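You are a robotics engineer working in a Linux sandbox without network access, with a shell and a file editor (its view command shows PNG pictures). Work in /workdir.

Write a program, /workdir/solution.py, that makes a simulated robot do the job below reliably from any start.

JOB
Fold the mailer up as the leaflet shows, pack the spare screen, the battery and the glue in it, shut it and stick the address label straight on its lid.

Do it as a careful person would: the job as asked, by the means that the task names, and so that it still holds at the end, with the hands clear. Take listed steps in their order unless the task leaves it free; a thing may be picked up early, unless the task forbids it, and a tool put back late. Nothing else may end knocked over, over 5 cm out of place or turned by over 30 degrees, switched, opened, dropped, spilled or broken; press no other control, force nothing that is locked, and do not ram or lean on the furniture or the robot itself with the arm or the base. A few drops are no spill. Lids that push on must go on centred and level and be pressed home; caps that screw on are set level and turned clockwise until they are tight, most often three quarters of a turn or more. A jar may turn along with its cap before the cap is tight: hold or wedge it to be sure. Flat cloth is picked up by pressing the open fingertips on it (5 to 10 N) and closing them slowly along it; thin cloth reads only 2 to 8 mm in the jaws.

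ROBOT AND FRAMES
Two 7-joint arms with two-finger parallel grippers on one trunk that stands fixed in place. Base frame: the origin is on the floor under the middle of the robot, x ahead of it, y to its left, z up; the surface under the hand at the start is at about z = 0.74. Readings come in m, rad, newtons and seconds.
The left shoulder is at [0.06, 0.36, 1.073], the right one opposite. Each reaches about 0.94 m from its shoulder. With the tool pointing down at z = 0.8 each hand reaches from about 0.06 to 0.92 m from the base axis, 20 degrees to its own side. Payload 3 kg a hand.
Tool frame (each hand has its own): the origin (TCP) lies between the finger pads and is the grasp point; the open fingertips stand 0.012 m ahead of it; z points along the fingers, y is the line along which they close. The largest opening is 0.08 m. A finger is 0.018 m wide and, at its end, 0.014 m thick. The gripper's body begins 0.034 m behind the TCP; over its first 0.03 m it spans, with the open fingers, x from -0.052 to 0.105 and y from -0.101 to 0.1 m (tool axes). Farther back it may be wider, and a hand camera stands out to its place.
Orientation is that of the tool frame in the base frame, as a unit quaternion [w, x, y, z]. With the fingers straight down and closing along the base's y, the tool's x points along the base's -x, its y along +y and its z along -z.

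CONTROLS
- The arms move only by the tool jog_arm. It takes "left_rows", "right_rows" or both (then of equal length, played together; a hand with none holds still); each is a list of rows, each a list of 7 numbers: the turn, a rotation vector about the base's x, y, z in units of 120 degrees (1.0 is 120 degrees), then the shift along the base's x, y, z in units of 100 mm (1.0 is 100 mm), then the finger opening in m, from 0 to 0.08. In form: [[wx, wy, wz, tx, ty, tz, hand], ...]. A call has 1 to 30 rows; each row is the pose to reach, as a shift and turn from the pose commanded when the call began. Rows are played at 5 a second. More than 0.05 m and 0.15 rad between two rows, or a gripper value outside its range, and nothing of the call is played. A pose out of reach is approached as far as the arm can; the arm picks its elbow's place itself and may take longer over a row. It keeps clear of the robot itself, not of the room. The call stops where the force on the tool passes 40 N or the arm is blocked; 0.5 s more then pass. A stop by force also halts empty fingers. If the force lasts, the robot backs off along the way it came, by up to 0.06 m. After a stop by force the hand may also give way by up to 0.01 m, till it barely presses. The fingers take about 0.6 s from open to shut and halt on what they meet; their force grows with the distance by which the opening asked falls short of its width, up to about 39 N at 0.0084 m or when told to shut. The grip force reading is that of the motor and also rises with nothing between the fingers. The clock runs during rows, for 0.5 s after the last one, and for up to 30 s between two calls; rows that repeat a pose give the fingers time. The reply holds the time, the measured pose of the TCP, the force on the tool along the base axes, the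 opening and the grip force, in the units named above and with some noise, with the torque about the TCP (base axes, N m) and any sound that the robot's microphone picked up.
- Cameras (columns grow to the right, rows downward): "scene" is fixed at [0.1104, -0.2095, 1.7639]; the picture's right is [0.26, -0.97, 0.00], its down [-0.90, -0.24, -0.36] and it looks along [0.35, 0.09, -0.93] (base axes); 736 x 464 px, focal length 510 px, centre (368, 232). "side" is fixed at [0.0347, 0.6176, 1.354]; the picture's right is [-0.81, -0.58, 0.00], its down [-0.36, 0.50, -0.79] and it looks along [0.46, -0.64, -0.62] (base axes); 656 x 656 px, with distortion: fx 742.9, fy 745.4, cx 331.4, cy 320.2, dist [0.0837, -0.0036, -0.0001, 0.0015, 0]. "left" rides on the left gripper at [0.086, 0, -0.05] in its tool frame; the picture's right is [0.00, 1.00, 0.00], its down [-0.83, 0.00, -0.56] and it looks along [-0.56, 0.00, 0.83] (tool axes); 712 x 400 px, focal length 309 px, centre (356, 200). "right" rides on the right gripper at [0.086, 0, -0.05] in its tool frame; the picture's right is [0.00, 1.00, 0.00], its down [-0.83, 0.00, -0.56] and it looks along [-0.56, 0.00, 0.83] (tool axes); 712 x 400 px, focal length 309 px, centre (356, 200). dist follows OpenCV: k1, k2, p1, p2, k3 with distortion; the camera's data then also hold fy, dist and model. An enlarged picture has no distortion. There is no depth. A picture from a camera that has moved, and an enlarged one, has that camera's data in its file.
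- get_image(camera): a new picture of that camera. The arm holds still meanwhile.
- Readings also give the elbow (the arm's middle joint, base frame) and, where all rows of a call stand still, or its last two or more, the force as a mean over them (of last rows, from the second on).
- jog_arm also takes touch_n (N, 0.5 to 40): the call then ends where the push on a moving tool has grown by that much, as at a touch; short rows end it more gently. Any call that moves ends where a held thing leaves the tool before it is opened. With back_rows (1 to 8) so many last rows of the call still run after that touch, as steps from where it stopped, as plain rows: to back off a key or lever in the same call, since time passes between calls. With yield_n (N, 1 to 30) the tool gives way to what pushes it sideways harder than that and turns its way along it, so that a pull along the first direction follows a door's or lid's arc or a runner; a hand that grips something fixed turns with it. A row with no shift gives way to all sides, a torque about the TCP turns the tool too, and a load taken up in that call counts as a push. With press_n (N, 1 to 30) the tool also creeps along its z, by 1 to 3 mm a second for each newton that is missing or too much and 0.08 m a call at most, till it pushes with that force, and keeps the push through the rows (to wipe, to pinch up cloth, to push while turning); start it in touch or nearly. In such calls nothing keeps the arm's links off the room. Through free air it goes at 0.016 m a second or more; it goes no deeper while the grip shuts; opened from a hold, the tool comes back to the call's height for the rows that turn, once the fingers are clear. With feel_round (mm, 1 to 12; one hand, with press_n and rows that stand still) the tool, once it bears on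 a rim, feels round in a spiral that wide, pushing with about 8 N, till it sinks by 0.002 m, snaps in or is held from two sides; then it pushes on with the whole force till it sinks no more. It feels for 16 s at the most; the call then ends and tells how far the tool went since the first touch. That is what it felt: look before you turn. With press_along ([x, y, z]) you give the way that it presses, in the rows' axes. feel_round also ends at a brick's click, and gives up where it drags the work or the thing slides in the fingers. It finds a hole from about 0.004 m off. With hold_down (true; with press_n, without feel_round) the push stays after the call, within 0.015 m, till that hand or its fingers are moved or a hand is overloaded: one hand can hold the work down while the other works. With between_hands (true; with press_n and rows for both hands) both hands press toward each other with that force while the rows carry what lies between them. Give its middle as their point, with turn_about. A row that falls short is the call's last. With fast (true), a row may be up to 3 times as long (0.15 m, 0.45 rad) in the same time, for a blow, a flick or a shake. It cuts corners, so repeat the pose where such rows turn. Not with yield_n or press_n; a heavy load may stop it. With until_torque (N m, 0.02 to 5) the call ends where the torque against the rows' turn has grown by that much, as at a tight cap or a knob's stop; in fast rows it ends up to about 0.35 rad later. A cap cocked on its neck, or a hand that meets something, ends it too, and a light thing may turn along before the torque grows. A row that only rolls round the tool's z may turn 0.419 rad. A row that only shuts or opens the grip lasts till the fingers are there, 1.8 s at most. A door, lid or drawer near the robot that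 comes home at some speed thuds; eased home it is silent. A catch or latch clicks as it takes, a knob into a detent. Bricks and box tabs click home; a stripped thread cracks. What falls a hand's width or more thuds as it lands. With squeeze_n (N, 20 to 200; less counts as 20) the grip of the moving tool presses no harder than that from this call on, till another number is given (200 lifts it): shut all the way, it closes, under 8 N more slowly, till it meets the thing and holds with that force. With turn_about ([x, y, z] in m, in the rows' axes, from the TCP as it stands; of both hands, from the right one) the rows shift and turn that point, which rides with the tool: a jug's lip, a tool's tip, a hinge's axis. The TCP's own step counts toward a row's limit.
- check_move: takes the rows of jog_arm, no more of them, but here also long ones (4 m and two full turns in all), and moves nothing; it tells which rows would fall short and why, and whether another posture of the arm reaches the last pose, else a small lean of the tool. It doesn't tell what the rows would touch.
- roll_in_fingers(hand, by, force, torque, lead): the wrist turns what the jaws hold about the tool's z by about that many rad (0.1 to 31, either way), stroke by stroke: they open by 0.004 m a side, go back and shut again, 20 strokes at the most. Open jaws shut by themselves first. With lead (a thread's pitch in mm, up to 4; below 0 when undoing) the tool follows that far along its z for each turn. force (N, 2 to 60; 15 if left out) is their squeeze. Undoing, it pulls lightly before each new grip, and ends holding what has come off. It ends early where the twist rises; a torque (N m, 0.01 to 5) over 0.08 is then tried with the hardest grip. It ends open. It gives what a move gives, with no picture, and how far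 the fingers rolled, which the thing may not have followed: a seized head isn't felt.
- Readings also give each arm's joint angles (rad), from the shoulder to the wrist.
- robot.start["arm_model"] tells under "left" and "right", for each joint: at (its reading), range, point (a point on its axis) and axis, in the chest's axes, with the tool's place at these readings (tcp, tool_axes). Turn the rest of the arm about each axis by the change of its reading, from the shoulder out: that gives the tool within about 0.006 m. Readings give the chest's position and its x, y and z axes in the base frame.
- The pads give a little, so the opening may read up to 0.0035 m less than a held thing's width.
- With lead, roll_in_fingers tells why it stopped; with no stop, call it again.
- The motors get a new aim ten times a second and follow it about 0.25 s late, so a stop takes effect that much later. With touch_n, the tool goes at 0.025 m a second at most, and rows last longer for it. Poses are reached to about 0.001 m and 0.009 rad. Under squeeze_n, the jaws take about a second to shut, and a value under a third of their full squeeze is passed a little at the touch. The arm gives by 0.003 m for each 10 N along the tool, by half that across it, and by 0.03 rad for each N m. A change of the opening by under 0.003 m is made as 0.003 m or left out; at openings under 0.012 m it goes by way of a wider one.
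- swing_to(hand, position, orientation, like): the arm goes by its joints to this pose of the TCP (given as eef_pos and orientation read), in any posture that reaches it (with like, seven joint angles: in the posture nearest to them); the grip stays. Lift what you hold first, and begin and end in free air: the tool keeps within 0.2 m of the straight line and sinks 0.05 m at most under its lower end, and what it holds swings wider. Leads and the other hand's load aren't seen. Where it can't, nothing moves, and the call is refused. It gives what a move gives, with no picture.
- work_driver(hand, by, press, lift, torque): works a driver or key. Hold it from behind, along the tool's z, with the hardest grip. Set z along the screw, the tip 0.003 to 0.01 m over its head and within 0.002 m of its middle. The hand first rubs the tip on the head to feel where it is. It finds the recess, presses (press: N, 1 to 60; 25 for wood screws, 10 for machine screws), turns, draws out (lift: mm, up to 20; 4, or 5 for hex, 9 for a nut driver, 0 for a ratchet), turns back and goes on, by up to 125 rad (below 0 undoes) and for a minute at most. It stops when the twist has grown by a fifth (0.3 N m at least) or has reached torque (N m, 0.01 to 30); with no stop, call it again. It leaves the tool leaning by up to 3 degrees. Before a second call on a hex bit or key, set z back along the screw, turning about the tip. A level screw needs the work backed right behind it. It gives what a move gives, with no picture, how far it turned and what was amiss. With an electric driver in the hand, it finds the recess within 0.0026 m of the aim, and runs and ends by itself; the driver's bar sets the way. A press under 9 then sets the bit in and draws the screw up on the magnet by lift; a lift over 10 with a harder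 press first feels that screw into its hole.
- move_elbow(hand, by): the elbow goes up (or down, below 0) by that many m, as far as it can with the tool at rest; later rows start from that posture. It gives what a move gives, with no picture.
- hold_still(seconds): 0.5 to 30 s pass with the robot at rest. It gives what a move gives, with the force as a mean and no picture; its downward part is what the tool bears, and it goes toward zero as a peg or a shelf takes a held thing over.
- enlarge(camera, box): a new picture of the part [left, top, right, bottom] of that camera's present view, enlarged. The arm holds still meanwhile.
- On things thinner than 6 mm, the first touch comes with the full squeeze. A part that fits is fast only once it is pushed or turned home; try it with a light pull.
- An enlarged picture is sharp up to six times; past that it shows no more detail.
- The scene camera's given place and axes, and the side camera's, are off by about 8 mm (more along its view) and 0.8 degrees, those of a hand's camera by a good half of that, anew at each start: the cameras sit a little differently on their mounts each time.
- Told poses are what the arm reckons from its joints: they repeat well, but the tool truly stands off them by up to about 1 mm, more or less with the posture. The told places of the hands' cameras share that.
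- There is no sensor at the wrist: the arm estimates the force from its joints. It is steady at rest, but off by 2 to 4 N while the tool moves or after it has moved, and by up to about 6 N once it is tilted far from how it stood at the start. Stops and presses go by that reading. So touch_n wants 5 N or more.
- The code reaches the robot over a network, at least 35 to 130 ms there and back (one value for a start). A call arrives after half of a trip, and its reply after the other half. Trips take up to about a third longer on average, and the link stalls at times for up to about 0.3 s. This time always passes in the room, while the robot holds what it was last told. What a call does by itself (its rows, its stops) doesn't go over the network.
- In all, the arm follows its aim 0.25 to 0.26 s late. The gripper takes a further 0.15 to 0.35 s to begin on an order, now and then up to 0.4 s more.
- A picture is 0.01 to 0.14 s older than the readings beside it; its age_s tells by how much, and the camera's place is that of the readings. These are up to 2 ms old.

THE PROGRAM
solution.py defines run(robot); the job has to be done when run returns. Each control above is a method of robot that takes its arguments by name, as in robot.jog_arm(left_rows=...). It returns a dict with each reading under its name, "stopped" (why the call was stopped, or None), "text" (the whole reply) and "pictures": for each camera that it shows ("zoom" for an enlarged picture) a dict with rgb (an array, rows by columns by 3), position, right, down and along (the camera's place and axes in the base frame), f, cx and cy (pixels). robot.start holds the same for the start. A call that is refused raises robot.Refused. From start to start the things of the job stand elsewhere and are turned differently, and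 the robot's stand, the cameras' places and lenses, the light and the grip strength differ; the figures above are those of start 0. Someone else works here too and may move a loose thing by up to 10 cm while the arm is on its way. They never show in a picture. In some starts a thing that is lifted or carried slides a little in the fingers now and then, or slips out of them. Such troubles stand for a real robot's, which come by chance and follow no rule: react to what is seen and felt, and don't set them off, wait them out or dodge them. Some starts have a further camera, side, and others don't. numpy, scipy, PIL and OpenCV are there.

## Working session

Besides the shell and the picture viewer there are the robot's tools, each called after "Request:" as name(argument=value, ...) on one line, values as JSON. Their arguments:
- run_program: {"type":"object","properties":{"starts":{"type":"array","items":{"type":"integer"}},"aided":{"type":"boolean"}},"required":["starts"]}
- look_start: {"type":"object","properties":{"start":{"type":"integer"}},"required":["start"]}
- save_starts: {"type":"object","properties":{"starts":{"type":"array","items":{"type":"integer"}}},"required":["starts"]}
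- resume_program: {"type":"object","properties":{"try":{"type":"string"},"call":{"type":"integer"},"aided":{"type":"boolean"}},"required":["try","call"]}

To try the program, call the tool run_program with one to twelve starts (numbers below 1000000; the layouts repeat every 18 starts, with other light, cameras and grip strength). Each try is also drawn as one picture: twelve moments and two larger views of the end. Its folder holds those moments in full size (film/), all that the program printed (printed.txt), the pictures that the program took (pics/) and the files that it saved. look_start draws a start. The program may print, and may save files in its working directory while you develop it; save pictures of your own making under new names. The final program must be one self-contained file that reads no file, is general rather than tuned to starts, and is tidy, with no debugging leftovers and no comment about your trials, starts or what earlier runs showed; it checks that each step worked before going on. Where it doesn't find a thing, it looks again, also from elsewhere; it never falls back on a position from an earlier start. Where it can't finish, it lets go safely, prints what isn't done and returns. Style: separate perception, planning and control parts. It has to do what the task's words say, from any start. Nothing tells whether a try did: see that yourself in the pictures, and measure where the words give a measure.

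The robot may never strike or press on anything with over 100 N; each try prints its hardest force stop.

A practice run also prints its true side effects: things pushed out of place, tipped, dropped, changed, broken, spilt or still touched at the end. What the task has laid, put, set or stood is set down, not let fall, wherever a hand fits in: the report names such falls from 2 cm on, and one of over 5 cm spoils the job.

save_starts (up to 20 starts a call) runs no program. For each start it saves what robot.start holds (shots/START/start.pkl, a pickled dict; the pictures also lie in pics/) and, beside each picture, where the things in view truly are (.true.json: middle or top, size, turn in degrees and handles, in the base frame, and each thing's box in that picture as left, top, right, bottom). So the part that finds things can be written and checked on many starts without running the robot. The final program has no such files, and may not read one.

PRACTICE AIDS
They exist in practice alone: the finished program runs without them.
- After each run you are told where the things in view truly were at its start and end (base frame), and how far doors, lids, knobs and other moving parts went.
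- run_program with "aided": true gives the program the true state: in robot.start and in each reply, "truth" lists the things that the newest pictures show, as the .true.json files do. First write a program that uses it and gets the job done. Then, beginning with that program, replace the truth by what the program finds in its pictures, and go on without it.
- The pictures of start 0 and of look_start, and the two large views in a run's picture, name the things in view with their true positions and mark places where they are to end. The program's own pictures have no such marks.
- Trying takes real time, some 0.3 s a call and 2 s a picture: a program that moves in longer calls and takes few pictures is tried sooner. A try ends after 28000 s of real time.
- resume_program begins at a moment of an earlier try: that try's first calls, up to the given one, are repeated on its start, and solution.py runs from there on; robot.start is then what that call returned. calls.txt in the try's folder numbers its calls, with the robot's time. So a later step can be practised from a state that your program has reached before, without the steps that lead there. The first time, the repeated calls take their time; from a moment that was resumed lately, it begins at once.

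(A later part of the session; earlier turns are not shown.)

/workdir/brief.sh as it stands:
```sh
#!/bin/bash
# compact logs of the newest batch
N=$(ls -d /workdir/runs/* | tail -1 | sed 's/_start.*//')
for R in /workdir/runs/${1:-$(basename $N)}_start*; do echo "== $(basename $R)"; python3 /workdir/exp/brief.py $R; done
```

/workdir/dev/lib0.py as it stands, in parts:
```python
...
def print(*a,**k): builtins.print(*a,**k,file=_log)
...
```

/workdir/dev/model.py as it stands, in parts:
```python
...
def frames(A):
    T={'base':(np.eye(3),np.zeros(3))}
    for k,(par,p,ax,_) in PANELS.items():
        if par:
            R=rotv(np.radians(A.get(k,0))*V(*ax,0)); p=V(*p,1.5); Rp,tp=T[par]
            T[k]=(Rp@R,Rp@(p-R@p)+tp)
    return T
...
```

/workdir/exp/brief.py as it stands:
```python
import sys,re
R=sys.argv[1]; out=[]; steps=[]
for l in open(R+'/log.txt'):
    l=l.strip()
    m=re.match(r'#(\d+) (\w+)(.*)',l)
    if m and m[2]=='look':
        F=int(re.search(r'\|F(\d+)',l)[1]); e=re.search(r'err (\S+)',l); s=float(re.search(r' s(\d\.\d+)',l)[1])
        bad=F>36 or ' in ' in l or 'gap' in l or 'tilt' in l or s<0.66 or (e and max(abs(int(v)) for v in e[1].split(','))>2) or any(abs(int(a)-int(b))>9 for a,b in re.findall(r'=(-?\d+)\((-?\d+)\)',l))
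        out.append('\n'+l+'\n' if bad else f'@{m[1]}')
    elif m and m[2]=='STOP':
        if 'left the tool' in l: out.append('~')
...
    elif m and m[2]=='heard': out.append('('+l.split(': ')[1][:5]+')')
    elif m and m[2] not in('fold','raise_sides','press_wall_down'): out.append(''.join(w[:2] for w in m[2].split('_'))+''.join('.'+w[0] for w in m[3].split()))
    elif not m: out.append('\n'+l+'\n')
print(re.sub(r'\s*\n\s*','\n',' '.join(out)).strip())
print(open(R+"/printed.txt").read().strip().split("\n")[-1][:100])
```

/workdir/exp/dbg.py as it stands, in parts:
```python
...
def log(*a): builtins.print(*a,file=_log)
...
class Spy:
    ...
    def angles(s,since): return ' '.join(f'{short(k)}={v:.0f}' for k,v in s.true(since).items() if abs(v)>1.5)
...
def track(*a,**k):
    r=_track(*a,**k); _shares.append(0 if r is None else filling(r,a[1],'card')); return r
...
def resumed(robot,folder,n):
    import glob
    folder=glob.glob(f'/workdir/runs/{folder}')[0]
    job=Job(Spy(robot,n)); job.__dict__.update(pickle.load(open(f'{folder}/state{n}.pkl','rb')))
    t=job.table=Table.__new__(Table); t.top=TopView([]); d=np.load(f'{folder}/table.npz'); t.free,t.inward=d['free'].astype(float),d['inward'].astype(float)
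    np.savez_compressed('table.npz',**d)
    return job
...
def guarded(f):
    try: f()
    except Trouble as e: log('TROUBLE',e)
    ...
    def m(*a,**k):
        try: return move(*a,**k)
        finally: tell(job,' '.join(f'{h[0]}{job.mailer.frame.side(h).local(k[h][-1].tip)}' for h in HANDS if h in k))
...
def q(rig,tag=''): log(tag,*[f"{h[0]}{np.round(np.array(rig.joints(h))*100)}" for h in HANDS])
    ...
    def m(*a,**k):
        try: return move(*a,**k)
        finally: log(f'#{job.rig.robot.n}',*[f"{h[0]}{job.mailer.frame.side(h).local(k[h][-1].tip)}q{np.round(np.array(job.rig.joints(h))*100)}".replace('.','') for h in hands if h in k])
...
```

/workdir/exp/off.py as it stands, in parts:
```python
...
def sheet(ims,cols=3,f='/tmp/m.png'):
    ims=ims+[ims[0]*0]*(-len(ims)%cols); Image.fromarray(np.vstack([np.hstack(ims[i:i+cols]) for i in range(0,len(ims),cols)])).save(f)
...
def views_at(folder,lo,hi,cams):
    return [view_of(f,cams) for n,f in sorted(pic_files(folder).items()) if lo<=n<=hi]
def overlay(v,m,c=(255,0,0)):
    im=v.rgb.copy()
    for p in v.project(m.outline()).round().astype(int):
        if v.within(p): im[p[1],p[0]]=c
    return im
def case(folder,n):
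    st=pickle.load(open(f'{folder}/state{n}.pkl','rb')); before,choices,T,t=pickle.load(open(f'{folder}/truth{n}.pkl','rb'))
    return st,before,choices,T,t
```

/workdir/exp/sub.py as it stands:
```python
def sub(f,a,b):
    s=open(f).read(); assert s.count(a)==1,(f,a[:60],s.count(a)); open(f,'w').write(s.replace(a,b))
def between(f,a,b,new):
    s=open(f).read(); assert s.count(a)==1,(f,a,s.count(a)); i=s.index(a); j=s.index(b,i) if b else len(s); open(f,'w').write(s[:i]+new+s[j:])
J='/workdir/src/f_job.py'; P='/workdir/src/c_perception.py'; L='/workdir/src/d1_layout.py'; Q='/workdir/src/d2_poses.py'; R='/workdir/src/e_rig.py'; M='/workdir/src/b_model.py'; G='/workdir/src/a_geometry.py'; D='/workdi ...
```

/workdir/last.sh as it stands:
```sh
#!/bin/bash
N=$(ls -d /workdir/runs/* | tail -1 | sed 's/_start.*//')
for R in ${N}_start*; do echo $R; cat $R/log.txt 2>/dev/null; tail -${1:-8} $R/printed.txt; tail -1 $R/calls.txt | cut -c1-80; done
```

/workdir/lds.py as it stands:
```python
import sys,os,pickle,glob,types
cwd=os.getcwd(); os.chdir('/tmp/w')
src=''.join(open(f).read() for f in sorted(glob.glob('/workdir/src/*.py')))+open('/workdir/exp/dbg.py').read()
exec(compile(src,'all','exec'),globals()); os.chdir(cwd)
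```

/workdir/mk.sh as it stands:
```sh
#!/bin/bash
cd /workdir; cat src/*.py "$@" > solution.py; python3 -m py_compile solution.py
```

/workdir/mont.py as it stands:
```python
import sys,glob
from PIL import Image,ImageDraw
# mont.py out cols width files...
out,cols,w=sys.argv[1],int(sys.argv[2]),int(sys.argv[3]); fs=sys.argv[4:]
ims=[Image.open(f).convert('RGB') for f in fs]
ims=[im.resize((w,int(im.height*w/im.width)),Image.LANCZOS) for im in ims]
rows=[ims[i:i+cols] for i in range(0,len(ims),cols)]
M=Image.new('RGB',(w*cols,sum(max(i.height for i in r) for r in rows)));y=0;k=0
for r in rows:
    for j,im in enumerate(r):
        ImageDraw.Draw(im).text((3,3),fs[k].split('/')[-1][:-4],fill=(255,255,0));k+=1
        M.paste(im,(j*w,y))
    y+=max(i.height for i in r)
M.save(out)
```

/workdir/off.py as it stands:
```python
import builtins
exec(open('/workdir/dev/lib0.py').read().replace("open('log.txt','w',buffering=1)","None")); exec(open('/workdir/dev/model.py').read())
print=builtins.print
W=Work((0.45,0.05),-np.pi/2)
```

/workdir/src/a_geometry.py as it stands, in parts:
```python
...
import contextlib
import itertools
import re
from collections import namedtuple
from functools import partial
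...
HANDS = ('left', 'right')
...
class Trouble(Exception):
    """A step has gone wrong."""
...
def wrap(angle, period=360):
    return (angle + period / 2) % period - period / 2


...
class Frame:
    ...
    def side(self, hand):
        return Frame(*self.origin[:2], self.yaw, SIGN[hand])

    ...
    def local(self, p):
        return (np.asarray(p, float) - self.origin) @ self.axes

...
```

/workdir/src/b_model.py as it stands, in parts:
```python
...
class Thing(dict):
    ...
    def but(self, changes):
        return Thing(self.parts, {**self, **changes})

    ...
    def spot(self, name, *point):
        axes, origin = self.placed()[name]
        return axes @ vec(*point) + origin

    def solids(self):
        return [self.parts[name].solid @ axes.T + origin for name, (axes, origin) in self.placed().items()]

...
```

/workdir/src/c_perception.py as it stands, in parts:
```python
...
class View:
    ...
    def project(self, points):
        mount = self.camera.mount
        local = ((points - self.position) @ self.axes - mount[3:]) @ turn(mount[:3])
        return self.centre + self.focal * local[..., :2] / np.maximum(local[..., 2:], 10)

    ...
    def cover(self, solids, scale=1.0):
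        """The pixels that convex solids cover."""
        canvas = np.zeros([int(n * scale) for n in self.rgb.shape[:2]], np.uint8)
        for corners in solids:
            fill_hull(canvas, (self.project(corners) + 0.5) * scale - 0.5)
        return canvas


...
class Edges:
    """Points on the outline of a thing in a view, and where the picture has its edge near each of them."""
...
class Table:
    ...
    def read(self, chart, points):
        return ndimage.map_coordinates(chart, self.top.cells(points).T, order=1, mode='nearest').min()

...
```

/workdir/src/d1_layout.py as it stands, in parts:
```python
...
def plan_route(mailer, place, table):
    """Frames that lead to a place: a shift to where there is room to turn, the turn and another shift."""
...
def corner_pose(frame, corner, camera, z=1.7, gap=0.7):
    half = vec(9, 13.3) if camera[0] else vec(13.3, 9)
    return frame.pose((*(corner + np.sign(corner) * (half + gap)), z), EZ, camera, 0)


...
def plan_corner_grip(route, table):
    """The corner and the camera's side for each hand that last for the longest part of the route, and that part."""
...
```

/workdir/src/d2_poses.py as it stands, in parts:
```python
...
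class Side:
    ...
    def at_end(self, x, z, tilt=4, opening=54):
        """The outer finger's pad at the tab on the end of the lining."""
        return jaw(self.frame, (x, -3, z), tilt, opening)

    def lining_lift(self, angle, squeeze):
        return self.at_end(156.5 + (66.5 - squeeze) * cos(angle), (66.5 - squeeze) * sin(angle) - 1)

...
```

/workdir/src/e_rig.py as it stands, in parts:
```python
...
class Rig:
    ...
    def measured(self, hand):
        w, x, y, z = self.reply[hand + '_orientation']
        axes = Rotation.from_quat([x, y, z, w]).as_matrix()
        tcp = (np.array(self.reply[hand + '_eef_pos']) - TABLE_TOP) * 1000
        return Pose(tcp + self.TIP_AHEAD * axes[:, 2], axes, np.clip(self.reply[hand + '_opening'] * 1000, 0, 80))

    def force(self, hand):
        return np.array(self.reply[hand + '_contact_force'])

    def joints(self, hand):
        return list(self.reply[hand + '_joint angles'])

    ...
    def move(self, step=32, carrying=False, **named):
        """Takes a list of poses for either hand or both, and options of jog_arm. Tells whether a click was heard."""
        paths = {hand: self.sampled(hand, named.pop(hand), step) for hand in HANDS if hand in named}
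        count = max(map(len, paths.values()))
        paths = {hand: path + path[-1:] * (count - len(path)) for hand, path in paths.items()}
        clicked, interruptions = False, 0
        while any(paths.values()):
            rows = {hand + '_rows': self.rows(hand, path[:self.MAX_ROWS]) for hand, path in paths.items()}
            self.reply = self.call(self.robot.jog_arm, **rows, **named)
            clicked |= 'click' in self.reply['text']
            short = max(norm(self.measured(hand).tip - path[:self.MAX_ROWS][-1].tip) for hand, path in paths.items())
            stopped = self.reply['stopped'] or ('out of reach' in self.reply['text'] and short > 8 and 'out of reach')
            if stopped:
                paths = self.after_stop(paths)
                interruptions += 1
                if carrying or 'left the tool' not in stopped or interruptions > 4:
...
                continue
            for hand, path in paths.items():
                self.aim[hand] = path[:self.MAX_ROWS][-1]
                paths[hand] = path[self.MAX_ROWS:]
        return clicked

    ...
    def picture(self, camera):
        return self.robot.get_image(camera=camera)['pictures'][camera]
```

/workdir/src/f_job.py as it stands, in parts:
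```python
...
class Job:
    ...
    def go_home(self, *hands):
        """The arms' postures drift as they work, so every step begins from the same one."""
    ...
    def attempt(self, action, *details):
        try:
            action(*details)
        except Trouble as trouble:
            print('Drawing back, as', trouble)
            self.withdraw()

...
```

```bash
cd /workdir; ./brief.sh
```

```text
== 131_start13
survey [ 1. -1. -0.] [ 0.  0. -0.] [ 3.  1. -0.] [ 1. -0. -1.] [-2. -1. -1.] places (540, -10, 24) (420, 30, 19)
seas.s.s sedo.s.s seas.g sedo.g @51 cabyco
#56 STOP stopped in row 6 (right hand): the force on the tool changed by as much as was asked; the commanded p
wi @68 cabyco
#70 STOP stopped in row 4 (left hand): the force on the tool passed its limit at 40 N (the readings are from a
wi @82 cabyco
#84 STOP stopped in row 4 (left hand): the force on the tool passed its limit at 40 N (the readings are from a
wi
#85 STOP stopped in row 1 (left hand): the force on the tool passed its limit at 40 N (the readings are from a
#86 STOP stopped in row 1 (left hand): the force on the tool passed its limit at 40 N (the readings are from a
#87 STOP stopped in row 1 (left hand): the force on the tool passed its limit at 40 N (the readings are from a
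@96 cabyco
#101 STOP stopped in row 8 (right hand): the force on the tool changed by as much as was asked; the commanded
wi @113 cabyco
#115 STOP stopped in row 4 (left hand): the force on the tool passed its limit at 40 N (the readings are from
wi @127 cabyco
#129 STOP stopped in row 4 (right hand): the force on the tool passed its limit at 40 N (the readings are from
wi @141 cabyco
#143 STOP stopped in row 4 (right hand): the force on the tool passed its limit at 40 N (the readings are from
wi @155 cabyco
#160 STOP stopped in row 8 (right hand): the force on the tool changed by as much as was asked; the commanded
wi @172 cabyco
#174 STOP stopped in row 4 (right hand): the force on the tool passed its limit at 40 N (the readings are from
wi @186 cabyco @203 crfr
#208 STOP stopped in row 2 (left hand): the force on the tool passed its limit at 40 N (the readings are from
wi @220 crtu @236 foba @256 fofr @275 cabytu @290 fobaea.l @310 fofrea.l @326 fobaea.r @346 fofrea.r @362 crli @376 crli
#390 look 430,61,-90 s0.95 err 0,0,-0 Liw=12(1) Lbe=95(88) Riw=9(6) Rbe=93(88) |F23
cabytu
#405 look 422,30,-90 s0.95 err 0,0,-0 Liw=13(1) Lbe=96(88) |F4
crli
#419 look 422,43,-91 s0.95 err 1,-0,0 Low=0(10) Liw=24(8) Lbe=96(88) Riw=13(8) |F20
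stfr
#433 look 424,42,-90 s0.94 err 1,-1,-0 F=91(90) Low=0(5) Liw=18(5) Lbe=95(88) |F26
stba
#447 look 424,44,-90 s0.94 err 1,1,-0 B=91(92) LID=2(1) Low=0(5) Liw=16(5) Lbe=95(88) |F22
losi prliho.r prliho.l @510 losi prliho.r prliho.l
#573 look 398,-134,-96 s0.93 err 7,-5,2 Low=6 Ltop=1 Liw=16(8) Lbe=95(88) Row=63(0) Rtop=52(2) Riw=60 |F7
cabytu
#588 look 417,31,-90 s0.93 err 1,0,-0 Liw=13(8) Lbe=95(88) Rtop=52(2) Riw=60(6) |F3
losi prliho.r prliho.l
#651 look 405,-140,-90 s0.94 err 0,-1,0 Low=6 Ltop=-2 Liw=13(8) Lbe=95(88) Row=79(0) Rtop=53(2) Riw=60 |F7
cabytu
#666 look 423,31,-90 s0.94 err 1,0,-0 Lbe=95(88) Rtop=53(2) Riw=60(6) |F5
losi prliho.r prliho.l
#729 look 412,-139,-90 s0.96 err 0,-0,0 Low=7 Ltop=-2 Liw=13(8) Lbe=95(88) Row=78(0) Rtop=54 Riw=60(6) |F8
wi
: stopped in row 4 (right hand): the force on the tool passed its limit at 40 N (the readings are from after the stop); the commanded pose is now the measured one
Drawing back, as a move was cut short: stopped in row 2 (left hand): the force on the tool passed its limit at 40 N (the readings are from after the stop); the commanded pose is now the measured one
Giving up, as 4 tries to lock the side walls have failed
Not done: lock the side walls, fold the tuck flap, fold the left wing, fold the right wing, pack the spare screen, pack the battery, pack the glue, shut the lid, stick the label on
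== 131_start8
survey [-0. -1.  0.] [-0.  1.  1.] [ 2. -0.  0.] [ 2. -0. -1.] [-1. -0. -1.] places (450, -30, 26) (400, 20, 23)
seas.b
located #13 battery moved 2 err [4. 1. 0.]
sedo.b seas.g sedo.g seas.s.s sedo.s.s @68 cabyco
#74 STOP stopped in row 5 (right hand): the force on the tool changed by as much as was asked; the commanded p
wi @86 cabyco
#88 STOP stopped in row 4 (left hand): the force on the tool passed its limit at 40 N (the readings are from a
wi @100 cabyco
#102 STOP stopped in row 4 (right hand): the force on the tool passed its limit at 40 N (the readings are from
wi @114 cabyco @130 cabyco @146 crfr
#148 STOP stopped in row 4 (left hand): the force on the tool passed its limit at 40 N (the readings are from
wi @160 crfr @176 crtu @192 foba @212 fofr @231 cabytu @246 fobaea.l @266 fofrea.l @282 fobaea.r @302 fofrea.r @318 crli @332 cabytu @347 crli @361 stfr @375 stba
#379 ['left hand out of reach, approached as far as the arm can: row 9 (row 9: the arm would meet the other arm; short by 0.007 m and 0.0 rad)']
wi
#391 look 405,16,-90 s0.93 err 1,0,0 B=91(90) LID=1(2) Lbe=96(89) Riw=24(15) Rbe=93(87) |F23 gap(17, 'hand/blade#379')
losi prliho.r prliho.l
#454 look 407,17,-83 s0.94 err 1,0,0 Low=-1 Ltop=-3(-1) Liw=11(7) Lbe=96(89) Row=-0(0) Rtop=4(1) Riw=19(22) Rfe=95(85) Rbe=93(87) |F17
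losi prliho.r prliho.l
#517 look 410,20,-75 s0.94 err 1,-0,0 Low=-0 Ltop=-3(-1) Liw=11(7) Lbe=95(89) Row=-0(0) Rtop=4(1) Riw=18(22) Rfe=95(83) Rbe=93(87) |F21 lim(0.12, 'lq4#507')
cabytu
#532 look 418,22,-90 s0.94 err 1,1,-0 Lbe=96(89) Rfe=95(83) Rbe=93(87) |F5
cabytu
#547 look 403,20,-90 s0.94 err 1,0,0 Lbe=96(89) Rfe=95(83) Rbe=93(87) |F4
losi prliho.r prliho.l
#610 look 394,81,-88 s0.94 err 1,-0,0 Low=-2(0) Ltop=-2(-1) Liw=14(7) Lbe=96(89) Row=-1(0) Rtop=4(0) Riw=20(21) Rfe=95(84) Rbe=93(87) |F7
cabytu
#625 look 393,20,-90 s0.95 err 1,0,-0 Liw=13(7) Lbe=96(89) Rfe=95(84) Rbe=93(87) |F3
losi prliho.r prliho.l
#688 look 399,23,-81 s0.94 err 0,0,0 Low=-1 Ltop=-3(-1) Liw=12(7) Lbe=96(89) Row=-0(0) Rtop=4(1) Riw=19(22) Rfe=95(82) Rbe=93(87) |F22
wi
ol passed its limit at 40 N (the readings are from after the stop); the commanded pose is now the measured one
Drawing back, as a move was cut short: stopped in row 4 (left hand): the force on the tool passed its limit at 40 N (the readings are from after the stop); the commanded pose is now the measured one
Drawing back, as a move was cut short: out of reach
Giving up, as 4 tries to lock the side walls have failed
Not done: lock the side walls, fold the tuck flap, fold the left wing, fold the right wing, pack the spare screen, pack the battery, pack the glue, shut the lid, stick the label on
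== 131_start9
survey [1. 1. 1.] [-0.  2.  0.] [-1.  2.  0.] [0. 3. 0.] [ 4.  1. -0.] places (540, 130, 22) (440, 20, 22)
seas.g
located #21 glue moved 79 err [ 1.  1. -0.]
sedo.g seas.b sedo.b seas.s.s sedo.s.s @82 cabyco
#84 STOP stopped in row 4 (left hand): the force on the tool passed its limit at 40 N (the readings are from a
wi @96 cabyco @114 cabyco
#116 STOP stopped in row 4 (left hand): the force on the tool passed its limit at 40 N (the readings are from
wi @128 cabyco
#133 STOP stopped in row 7 (right hand): the force on the tool changed by as much as was asked; the commanded
wi @145 cabyco
#150 STOP stopped in row 7 (right hand): the force on the tool changed by as much as was asked; the commanded
wi @162 cabyco
#167 STOP stopped in row 7 (right hand): the force on the tool changed by as much as was asked; the commanded
wi @179 cabyco
#181 STOP stopped in row 4 (left hand): the force on the tool passed its limit at 40 N (the readings are from
wi @193 cabyco
#195 STOP stopped in row 4 (left hand): the force on the tool passed its limit at 40 N (the readings are from
wi @207 cabyco @223 cabyco @239 crfr @255 crtu @271 foba
#291 look 523,135,-0 s0.94 err 2,0,-0 B=92(92) LID=4(6) Lbe=-22(-21) Rbe=-23(-21) |F21 gap(13, 'blade/l7#283') lim(0.09, 'rq7#279')
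fofr @310 cabytu @325 fobaea.l @345 fofrea.l @361 fobaea.r @381 fofrea.r @397 crli @411 cabytu @426 crli @440 stfr @454 stba @468 losi prliho.r prliho.l
#531 look 444,18,-82 s0.90 err 1,0,0 Low=1(0) Ltop=-5(-1) Liw=11(7) Lbe=90(84) Row=1(0) Rtop=2(1) Riw=19(22) Rfe=94(83) Rbe=95(88) |F15
losi prliho.r prliho.l
#594 look 448,23,-73 s0.89 err 1,-0,-0 B=92(81) Low=1(0) Ltop=-5(-1) Liw=11(7) Lbe=89(84) Row=1(0) Rtop=2(1) Riw=18(22) Rfe=94(80) Rbe=95(87) |F20
cabytu
#615 look 470,13,-77 s0.91 err 1,1,0 B=87(82) T=11(25) Rfe=94(80) Rbe=95(87) |F5
cabytu
#630 look 454,19,-90 s0.92 err 0,1,0 Rfe=94(80) Rbe=95(87) |F3
cabytu
#645 look 440,19,-90 s0.92 err 1,0,0 Rfe=94(80) Rbe=95(87) |F3
losi prliho.r prliho.l @720 losi prliho.r prliho.l
#795 look 446,25,-74 s0.88 err 0,0,-0 Low=1(0) Ltop=-4(-1) Liw=12(7) Lbe=89(83) Row=1(0) Rtop=2(1) Riw=18(22) Rfe=94(79) Rbe=95(87) |F16
wi
t: stopped in row 4 (left hand): the force on the tool passed its limit at 40 N (the readings are from after the stop); the commanded pose is now the measured one
Drawing back, as a move was cut short: stopped in row 4 (left hand): the force on the tool passed its limit at 40 N (the readings are from after the stop); the commanded pose is now the measured one
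Giving up, as 4 tries to lock the side walls have failed
Not done: lock the side walls, fold the tuck flap, fold the left wing, fold the right wing, pack the spare screen, pack the battery, pack the glue, shut the lid, stick the label on
```

```bash
cd /workdir; sed -i 's/^print(open(R+.\/printed.txt.).*/print(open(R+"\/printed.txt").read().strip().split("\\n")[-1][:100])/' exp/brief.py; sed -i "s/else: out.append('\\\\n'+l\[:110\]+'\\\\n')/else: out.append('[STOP'+m[1]+re.sub(r'stopped in |the force on the tool | hand','',m[3])[:28]+']')/" exp/brief.py; grep -n "look" runs/131_start13/log.txt | sed -n '18,20p'
python3 - <<'E'
exec(open('/workdir/exp/sub.py').read())
sub(J,"print('Drawing back, as', trouble)","print('Drawing back, as', trouble)")
sub(R,"raise Trouble('a move was cut short: ' + stopped)","raise Trouble('a move was cut short: ' + re.split('[;]| [(]the ', stopped)[0])")
sub(G,"import itertools\n","import itertools\nimport re\n")
E
cat > exp/t1.py <<'E'
def main(robot):
    job=resumed(robot,'131_start13',362); rig=job.rig; self=job
    job.go_home(*HANDS)
    def both(f,**k):
        self.both(f,**k); fr=job.mailer.frame; spy=rig.robot; t=spy.T['mailer']
        log(*[f"{h[0]}a{np.round(10*fr.side(h).local(rig.aim[h].tip))[[0,2]]} e{np.round(10*(fr.side(h).local(rig.measured(h).tip)-fr.side(h).local(rig.aim[h].tip)))} F{fr.side(h).axes.T@rig.force(h)}" for h in HANDS],f"box{fr.local(np.array(t['centre'])*1000-(0,0,740))}",' '.join(w for w in spy.angles(spy.n).split() if w[1:3] in('iw','to','ow')))
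    both(lambda plan: [plan.at_end(235, 120), plan.at_end(233, 8)])
    for a in ((228,.6),(224,.3),(217.5,-1)): both(lambda plan: [plan.at_end(*a)], step=3)
    rig.picture('left'); rig.picture('right')
    for angle in (3, 7, 11, 16, 21, 31, 41, 51): both(lambda plan: [plan.lining_lift(angle, 6)])
    q(rig)
def run(robot): guarded(lambda: main(robot))
E
./mk.sh exp/dbg.py exp/t1.py
```

```text
65:#326 look 426,30,-90 s0.94 err 0,-1,-0 F=81(81) Lfe=87(88) Lbe=95(88) |F22 lim(0.11, 'lq4#317')
67:#346 look 425,31,-91 s0.94 err 0,0,-1 B=77 Lbe=95(88) Rfe=-24(-24) Rbe=94(88) |F26 lim(0.02, 'rq5#333')
69:#362 look 426,31,-90 s0.95 err 0,0,-0 F=79(78) Lbe=95(88) Rfe=91(91) Rbe=94(88) |F25 lim(0.02, 'rq5#349')
```

Request:
resume_program(try="131_start13", call=362, aided=true)

```text
start 13: the program ran to its end; ended at 816 s after 18 calls; force stops 10, the hardest at 40 N; side effects: none; picture: runs/132_start13/film.png
truly, at the start (base frame, m): mailer middle [0.496, 0.03, 0.741], turned 63.0 degrees; spare screen middle [0.421, 0.281, 0.748], turned -41.0 degrees; mailer inside top [0.493, 0.032, 0.743], turned 63.0 degrees; battery middle [0.619, 0.418, 0.748], turned -108.0 degrees; glue middle [0.695, 0.252, 0.749], turned -63.0 degrees; address label middle [0.508, -0.359, 0.815], turned -72.0 degrees; mailer left front ear middle [0.518, -0.101, 0.741], turned to -0.0 degrees (shut 90.0, open 0.0); mailer left wall top middle [0.424, -0.109, 0.741], turned to -0.0 degrees (shut 90.0, open 0.0); mailer left outer wall middle [0.441, -0.077, 0.741], turned to -0.0 degrees (shut 90.0, open 0.0); mailer left inner wall middle [0.408, -0.14, 0.741], turned to -0.0 degrees (shut 90.0, open 0.0); mailer front wall middle [0.568, -0.007, 0.741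], turned to 0.0 degrees (shut 90.0, open 0.0); mailer left back ear middle [0.376, -0.028, 0.741], turned to 0.0 degrees (shut 90.0, open 0.0); label feeder middle [0.547, -0.347, 0.777], turned -72.0 degrees; mailer back wall middle [0.424, 0.068, 0.741], turned to -0.0 degrees (shut 90.0, open 0.0); mailer right inner wall middle [0.584, 0.201, 0.741], turned to -0.0 degrees (shut 90.0, open 0.0); mailer left lid wing middle [0.307, 0.015, 0.741], turned to 0.0 degrees (shut 90.0, open 0.0)
truly, at the end (base frame, m): mailer middle [0.427, 0.056, 0.742], turned -91.0 degrees; spare screen middle [0.442, 0.5, 0.748], turned 0.0 degrees; mailer inside top [0.431, 0.056, 0.743], turned -91.0 degrees; battery middle [0.619, 0.418, 0.748], turned -108.0 degrees; glue middle [0.74, 0.339, 0.749], turned -90.0 degrees; address label middle [0.508, -0.359, 0.815], turned -72.0 degrees; mailer right inner wall middle [0.425, -0.135, 0.75], turned to 15.0 degrees (shut 90.0, open 0.0); mailer left wall top middle [0.429, 0.213, 0.742], turned to 0.4 degrees (shut 90.0, open 0.0); mailer left outer wall middle [0.429, 0.177, 0.742], turned to 0.6 degrees (shut 90.0, open 0.0); mailer right wall top middle [0.425, -0.101, 0.742], turned to 0.9 degrees (shut 90.0, open 0.0); mailer left front ear middle [0.394, 0.142, 0.776], turned to 88.0 degrees (shut 90.0, open 0.0); mailer left inner wall middle [0.43, 0.247, 0.749], turned to 10.7 degrees (shut 90.0, open 0.0); mailer left back ear middle [0.463, 0.141, 0.776], turned to 87.9 degrees (shut 90.0, open 0.0); mailer right outer wall middle [0.426, -0.065, 0.742], turned to -0.0 degrees (shut 90.0, open 0.0); mailer left lid wing middle [0.502, 0.156, 0.851], turned to 0.1 degrees (shut 90.0, open 0.0); mailer right front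 ear middle [0.392, -0.028, 0.776], turned to 90.8 degrees (shut 90.0, open 0.0)
truly, parts that move: mailer left front ear turns from 90 (shut) to 0 (open) degrees: -0 at the start, -56.6 to 149.7 on the way, 88 at the end; mailer left wall top turns from 90 (shut) to 0 (open) degrees: -0 at the start, -0.5 to 9.8 on the way, 0.4 at the end; mailer left outer wall turns from 90 (shut) to 0 (open) degrees: -0 at the start, -0.2 to 3.2 on the way, 0.6 at the end; mailer left inner wall turns from 90 (shut) to 0 (open) degrees: -0 at the start, -0 to 18.5 on the way, 10.7 at the end; mailer front wall turns from 90 (shut) to 0 (open) degrees: 0 at the start, 0 to 150.6 on the way, 78.4 at the end; mailer left back ear turns from 90 (shut) to 0 (open) degrees: 0 at the start, -41.6 to 150 on the way, 87.9 at the end; mailer back wall turns from 90 (shut) to 0 (open) degrees: -0 at the start, -0.6 to 151.5 on the way, 77.1 at the end; mailer right inner wall turns from 90 (shut) to 0 (open) degrees: -0 at the start, -0.5 to 25.5 on the way, 15 at the end
```

```bash
cd /workdir; ./last.sh 2 | sed 's/\. / /g; s/\.\]/]/g; s/  */ /g'; R=$(ls -d runs/* | tail -1); python3 mont.py /tmp/m.png 2 712 $(ls $R/pics/*.png | grep -v 000_ | tail -2)
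```

```text
/workdir/runs/132_start13
la[2061 99] e[-6 -3 -1] F[-2 1 2] ra[2061 99] e[-4 -3 2] F[-0 1 1] box[ 0 -0 2] 
la[2011 25] e[-1 1 6] F[-1 -0 1] ra[2011 25] e[5 0 6] F[-1 2 1] box[ 0 -0 2] 
la[1971 22] e[14 2 9] F[ 2 -0 4] ra[1971 22] e[13 -1 8] F[2 3 4] box[-1 -0 2] 
la[1906 9] e[72 1 17] F[18 1 8] ra[1906 9] e[70 3 16] F[18 2 8] box[ 0 -0 1] 
la[1900 40] e[ 71 -4 -12] F[20 -1 2] ra[1900 40] e[ 78 -1 -12] F[20 2 2] box[ 0 -1 2] 
la[1896 83] e[74 -6 -3] F[20 1 3] ra[1896 83] e[77 -5 -6] F[22 3 3] box[ 0 -1 1] Liw=3 Ltop=2 Riw=3 Rtop=2
la[1890 124] e[74 -5 1] F[22 1 5] ra[1890 124] e[79 -9 -1] F[23 2 5] box[ 0 -1 2] Liw=5 Ltop=3 Riw=6 Rtop=4
la[1877 176] e[76 -7 9] F[21 -1 4] ra[1877 176] e[82 -7 5] F[20 3 6] box[ 0 -1 1] Liw=8 Ltop=5 Riw=8 Rtop=6
la[1860 226] e[75 -6 11] F[20 -1 7] ra[1860 226] e[65 -2 20] F[19 -0 8] box[ 1 -1 1] Liw=11 Ltop=7 Riw=15 Rtop=10
la[1814 320] e[76 -4 28] F[19 -0 11] ra[1814 320] e[55 -3 29] F[16 2 10] box[ 1 -1 1] Liw=18 Ltop=10 Riw=26 Rtop=10
la[1752 406] e[ 2 14 3] F[-1 -1 1] ra[1752 406] e[ 6 -3 -3] F[-1 2 0] box[-25 1 2] Liw=11 Riw=15
la[1676 479] e[-4 -5 1] F[-1 -1 2] ra[1676 479] e[ 4 -4 0] F[1 1 1] box[-25 1 2] Liw=11 Riw=15
 l[ 21 22 20 273 14 18 26] r[ 28 26 24 265 -2 20 53]
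380 815.7 s jog_arm
```

View /tmp/m.png

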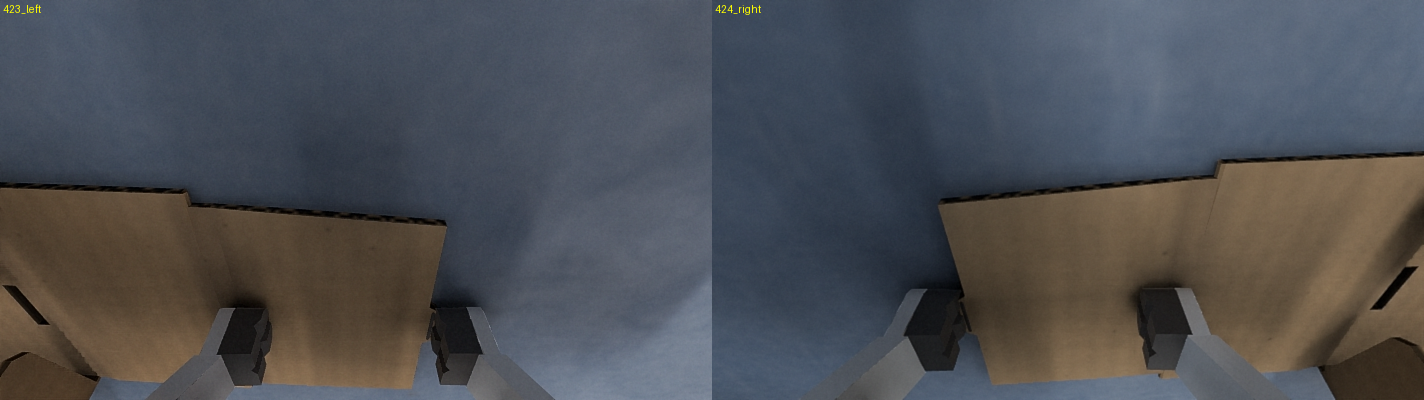

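```bash
cd /workdir; cat > /tmp/t.py <<'E'
exec(open('/workdir/exp/off.py').read())
F='/workdir/runs/131_start13'; n=390
st,before,choices,T,t=case(F,n)
V=views_at(F,n-8,n,st['cameras']); m=track(before,V,choices); print({k:round(v) for k,v in before.items() if v}); print({k:round(v) for k,v in m.items() if v},T)
for a in range(0,26,5):
    s=m.but({'left lining':a}).solids(); print(a,[round((v.cover(s,0.5)*v.evidence).sum()) for v in V])
def ov(v):
    im=overlay(v,m); E=Edges(m,v,'card',8)
    for p in E.target.round().astype(int): im[p[1],p[0]]=(0,255,0)
    c=v.project(m.spot('left lining',190,0,0)).round().astype(int); x,y=np.clip(c-(100,60),0,(512,280)); 
    e=np.dstack([v.masks['card']*255,v.masks['dark']*120,v.masks['table']*255]).astype(np.uint8)
    return [cv2.resize(i[y:y+120,x:x+200],None,fx=2,fy=2,interpolation=cv2.INTER_NEAREST) for i in (im,e)]
o=[ov(v) for v in V]; sheet([a for a,b in o]+[b for a,b in o],4)
E
python3 /tmp/t.py
cat > exp/t1.py <<'E'
def main(robot):
    job=resumed(robot,'131_start9',145); rig=job.rig; self=job; place=job.crosswise; job.go_home(*HANDS)
    grip, route = plan_corner_grip(plan_route(self.mailer, place, self.table), self.table)
    log(grip,len(route),[ (round(f.origin[0]),round(f.origin[1]),round(f.yaw)) for f in route[::3]])
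    def move(frames, *levels, step=32, **o):
        try: rig.move(step=step, **{hand: [corner_pose(frame, *grip[hand], *level) for frame in frames for level in levels] for hand in grip},**o)
        finally:
            t=rig.robot.T['mailer']; f=frames[-1]
            log(f'#{rig.robot.n}',*[f"{h[0]} z{rig.measured(h).tip[2]:.1f} e{np.round(10*(rig.measured(h).tip-rig.aim[h].tip)@f.axes)[:2]} F{rig.force(h)@f.axes}" for h in HANDS],f.local(np.array(t['centre'])*1000)[:2],round(wrap(t['yaw']-f.yaw)),np.round(np.array(rig.joints('right'))*100))
    move(route[:1], (120, 8), (12, 8))
    move(route[:1], (1.7, 7),(1.7,.7), step=4)
    for f in route[1:14]:
        move([f], (1.7, 0.7), step=16, touch_n=14)
def run(robot): guarded(lambda: main(robot))
E
./mk.sh exp/dbg.py exp/t1.py
```

```text
{'front': 79, 'back': 78, 'lid': 0, 'tuck': 13, 'left lining': 20, 'left front ear': 87, 'left back ear': 95, 'right lining': 20, 'right front ear': 91, 'right back ear': 93, 'x': 428, 'y': 52, 'yaw': -90}
{'front': 79, 'back': 78, 'lid': 0, 'tuck': 13, 'left lining': 13, 'left front ear': 87, 'left back ear': 95, 'right lining': 9, 'right front ear': 92, 'right back ear': 93, 'x': 430, 'y': 61, 'yaw': -90} {'left front ear': 87.8, 'left rim': 0.9, 'left wall': 4.5, 'left lining': 1.0, 'left back ear': 87.8, 'right lining': 6.5, 'left wing': 0.1, 'right back ear': 88.1, 'right wing': 0.1, 'right rim': 1.5, 'right wall': -0.0, 'lid': 0.6, 'tuck': 11.6, 'right front ear': 90.7}
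0 [6133, 7412, 8421, 5667]
5 [6168, 7441, 8440, 5692]
10 [6192, 7455, 8450, 5704]
15 [6175, 7443, 8433, 5695]
20 [6120, 7411, 8382, 5677]
25 [6040, 7388, 8291, 5658]
```

View /tmp/m.png

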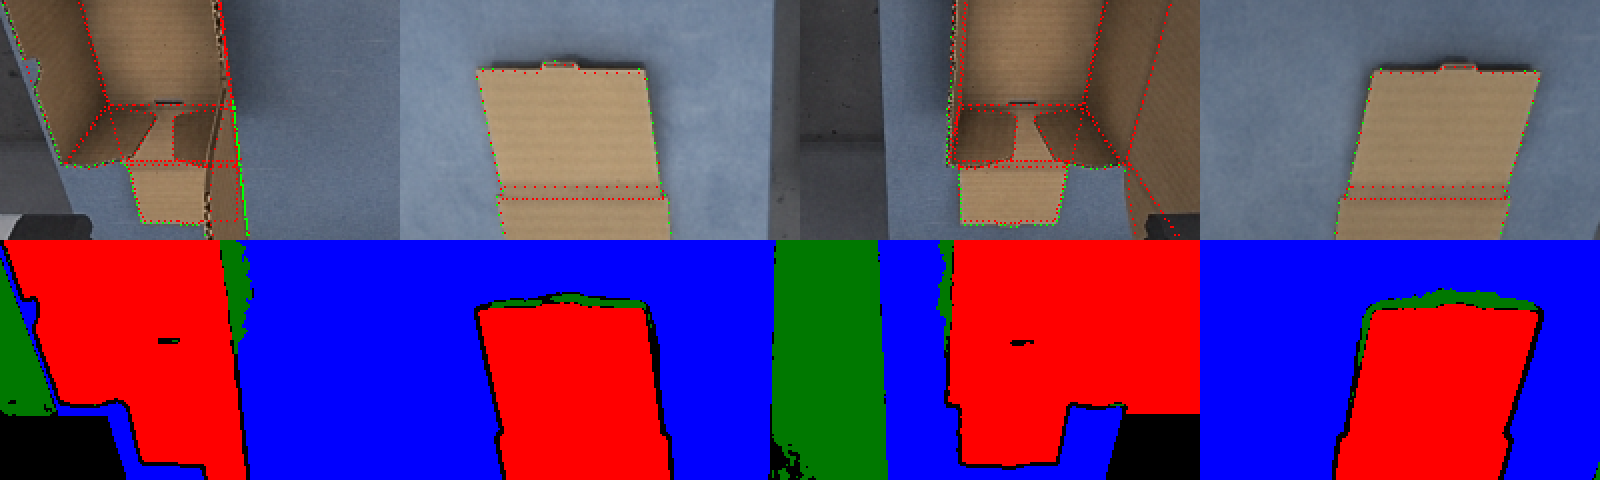

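Request:
resume_program(try="131_start9", call=145, aided=true)

```text
start 9: the program ran to its end; ended at 274 s after 19 calls; force stops 2, the hardest at 40 N; side effects: order mailer left side is still touched; picture: runs/133_start9/film.png
truly, at the start (base frame, m): mailer middle [0.473, -0.015, 0.741], turned 127.0 degrees; spare screen middle [0.601, 0.174, 0.748], turned -12.0 degrees; mailer inside top [0.47, -0.018, 0.743], turned 127.0 degrees; battery middle [0.47, 0.315, 0.748], turned 137.0 degrees; glue middle [0.648, 0.372, 0.749], turned -92.0 degrees; address label middle [0.606, -0.382, 0.815], turned -84.0 degrees; mailer left outer wall middle [0.547, -0.112, 0.741], turned to -0.0 degrees (shut 90.0, open 0.0); mailer left wall top middle [0.569, -0.14, 0.741], turned to -0.0 degrees (shut 90.0, open 0.0); mailer left back ear middle [0.474, -0.149, 0.741], turned to 0.0 degrees (shut 90.0, open 0.0); mailer left inner wall middle [0.59, -0.168, 0.741], turned to -0.0 degrees (shut 90.0, open 0.0); mailer left front ear middle [0.601, -0.051, 0.741], turned to -0.0 degrees (shut 90.0, open 0.0); mailer back wall middle [0.408, -0.065, 0.741], turned to -0.0 degrees (shut 90.0, open 0.0); mailer front wall middle [0.538, 0.034, 0.741], turned to 0.0 degrees (shut 90.0, open 0.0); mailer left lid wing middle [0.407, -0.193, 0.741], turned to 0.0 degrees (shut 90.0, open 0.0); mailer lid middle [0.345, -0.113, 0.741], turned to -0.0 degrees (shut 90.0, open 0.0); mailer right back ear middle [0.345, 0.021, 0.741], turned to 0.0 degrees (shut 90.0, open 0.0)
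truly, at the end (base frame, m): mailer middle [0.512, 0.126, 0.742], turned 3.0 degrees; spare screen middle [0.761, 0.34, 0.748], turned 0.0 degrees; mailer inside top [0.512, 0.13, 0.743], turned 3.0 degrees; battery middle [0.4, 0.518, 0.748], turned 90.0 degrees; glue middle [0.641, 0.58, 0.749], turned 0.0 degrees; address label middle [0.606, -0.382, 0.815], turned -84.0 degrees; mailer left front ear middle [0.41, 0.04, 0.742], turned to -0.1 degrees (shut 90.0, open 0.0); mailer right lid wing middle [0.603, 0.292, 0.742], turned to 0.0 degrees (shut 90.0, open 0.0); mailer left wall top middle [0.355, 0.117, 0.742], turned to 0.9 degrees (shut 90.0, open 0.0); mailer left outer wall middle [0.391, 0.119, 0.742], turned to -0.0 degrees (shut 90.0, open 0.0); mailer left inner wall middle [0.32, 0.115, 0.743], turned to 1.0 degrees (shut 90.0, open 0.0); mailer tuck flap middle [0.498, 0.363, 0.742], turned to 0.1 degrees (shut 90.0, open 0.0); mailer lid middle [0.503, 0.287, 0.742], turned to 0.1 degrees (shut 90.0, open 0.0); mailer right back ear middle [0.613, 0.212, 0.742], turned to 0.3 degrees (shut 90.0, open 0.0); mailer front wall middle [0.516, 0.045, 0.742], turned to 0.6 degrees (shut 90.0, open 0.0); mailer left back ear middle [0.401, 0.199, 0.742], turned to 1.1 degrees (shut 90.0, open 0.0)
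truly, parts that move: mailer left outer wall turns from 90 (shut) to 0 (open) degrees: -0 at the start, -0 to 0.3 on the way, -0 at the end; mailer left wall top turns from 90 (shut) to 0 (open) degrees: -0 at the start, -0 to 1 on the way, 0.9 at the end; mailer left back ear turns from 90 (shut) to 0 (open) degrees: 0 at the start, 0 to 1.1 on the way, 1.1 at the end; mailer left inner wall turns from 90 (shut) to 0 (open) degrees: -0 at the start, -0 to 1.1 on the way, 1 at the end; mailer left front ear turns from 90 (shut) to 0 (open) degrees: -0 at the start, -0.1 to 0.9 on the way, -0.1 at the end; mailer back wall turns from 90 (shut) to 0 (open) degrees: -0 at the start, -0.5 to -0 on the way, -0.4 at the end; mailer front wall turns from 90 (shut) to 0 (open) degrees: 0 at the start, 0 to 0.9 on the way, 0.6 at the end; mailer left lid wing turns from 90 (shut) to 0 (open) degrees: 0 at the start, 0 to 0 on the way, 0 at the end
```

```bash
cd /workdir; sed -i 's#^for R in ${N}_start\*; do echo $R; cat $R/log.txt 2>/dev/null;#for R in ${N}_start*; do echo $R; cat $R/log.txt 2>/dev/null | sed "s/\\. / /g; s/\\.\\]/]/g; s/  */ /g";#' last.sh; ./last.sh 2; sed -n '/^#128 look/,/^#193 look/p' runs/131_start9/log.txt | grep look
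```

```text
/workdir/runs/133_start9
{'left': ((73, 208.5), array([0., 1., 0])), 'right': ((-130, -50.5), array([-1., -0., -0]))} 16 [(492, 107, 47), (492, 107, 38), (492, 107, 24), (492, 107, 9), (504, 113, 0), (540, 130, 0)]
#150 l z12.0 e[1 0] F[ 1 0 -0] r z12.2 e[4 1] F[-1 0 0] [-1 1] 0 [ 45 49 18 237 -28 30 6]
#151 l z1.6 e[3 0] F[ 1 1 -0] r z1.7 e[-1 -5] F[-2 -1 0] [-1 1] 0 [ 48 53 17 234 -29 30 9]
#152 l z1.6 e[0 0] F[ 1 1 -0] r z1.8 e[-1 -4] F[-2 -1 0] [-1 1] 0 [ 48 52 17 234 -29 30 9]
#153 l z1.5 e[-1 -1] F[-1 0 -0] r z1.5 e[-0 -2] F[-0 0 -1] [-1 0] 1 [ 52 52 15 236 -27 28 17]
#154 l z1.1 e[1 2] F[-1 1 1] r z1.5 e[-3 -1] F[-0 1 0] [-3 7] 3 [ 56 51 14 238 -25 27 26]
#155 l z2.0 e[1 2] F[-1 1 0] r z1.7 e[2 1] F[-1 0 1] [-4 7] 3 [ 61 50 12 239 -23 26 36]
#156 l z2.0 e[-1 1] F[-1 1 -1] r z2.1 e[-2 1] F[-0 0 -0] [-5 7] 3 [ 65 49 10 240 -20 26 45]
#157 l z1.6 e[4 1] F[1 2 0] r z1.7 e[1 3] F[-1 -1 -0] [-5 7] 3 [ 70 49 9 240 -18 26 54]
#158 l z1.6 e[ 4 -1] F[ 0 2 -1] r z1.3 e[ 2 -1] F[-2 0 -1] [-4 6] 3 [ 74 49 8 240 -15 25 63]
#159 l z1.6 e[ 1 -1] F[ 1 1 -1] r z1.9 e[-0 -1] F[-1 -0 -1] [-5 7] 3 [ 78 49 6 240 -12 25 71]
#160 l z1.6 e[-7 -1] F[ 2 2 -0] r z1.8 e[ 0 -3] F[-1 -2 0] [-5 7] 4 [ 83 50 5 239 -9 26 80]
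#161 l z1.7 e[ 5 -0] F[0 2 0] r z1.6 e[-2 3] F[-1 0 0] [-5 7] 3 [ 88 50 3 237 -7 26 89]
#162 l z1.7 e[4 1] F[ 0 1 -1] r z1.8 e[-3 1] F[-2 -2 -1] [-5 8] 3 [ 92 51 2 235 -4 28 98]
#163 l z1.8 e[1 4] F[0 0 0] r z1.5 e[ 1 -2] F[-1 -2 0] [-5 7] 3 [ 91 53 2 231 -4 30 96]
#164 l z1.8 e[3 3] F[-0 -0 0] r z1.9 e[ 3 -2] F[-2 -1 0] [-4 7] 3 [ 89 55 2 227 -4 32 95]
164 274.4 s jog_arm
#128 look 508,102,61 s0.97 err 1,1,1  |F3 lim(0.03, 'lq4#117')
#145 look 492,107,47 s0.97 err 1,0,0  |F12 lim(0.09, 'lq4#129')
#162 look 479,116,34 s0.97 err 1,0,0  |F10
#179 look 470,127,20 s0.97 err 1,1,1  |F11
#193 look 470,128,19 s0.97 err 1,1,0  |F2
```

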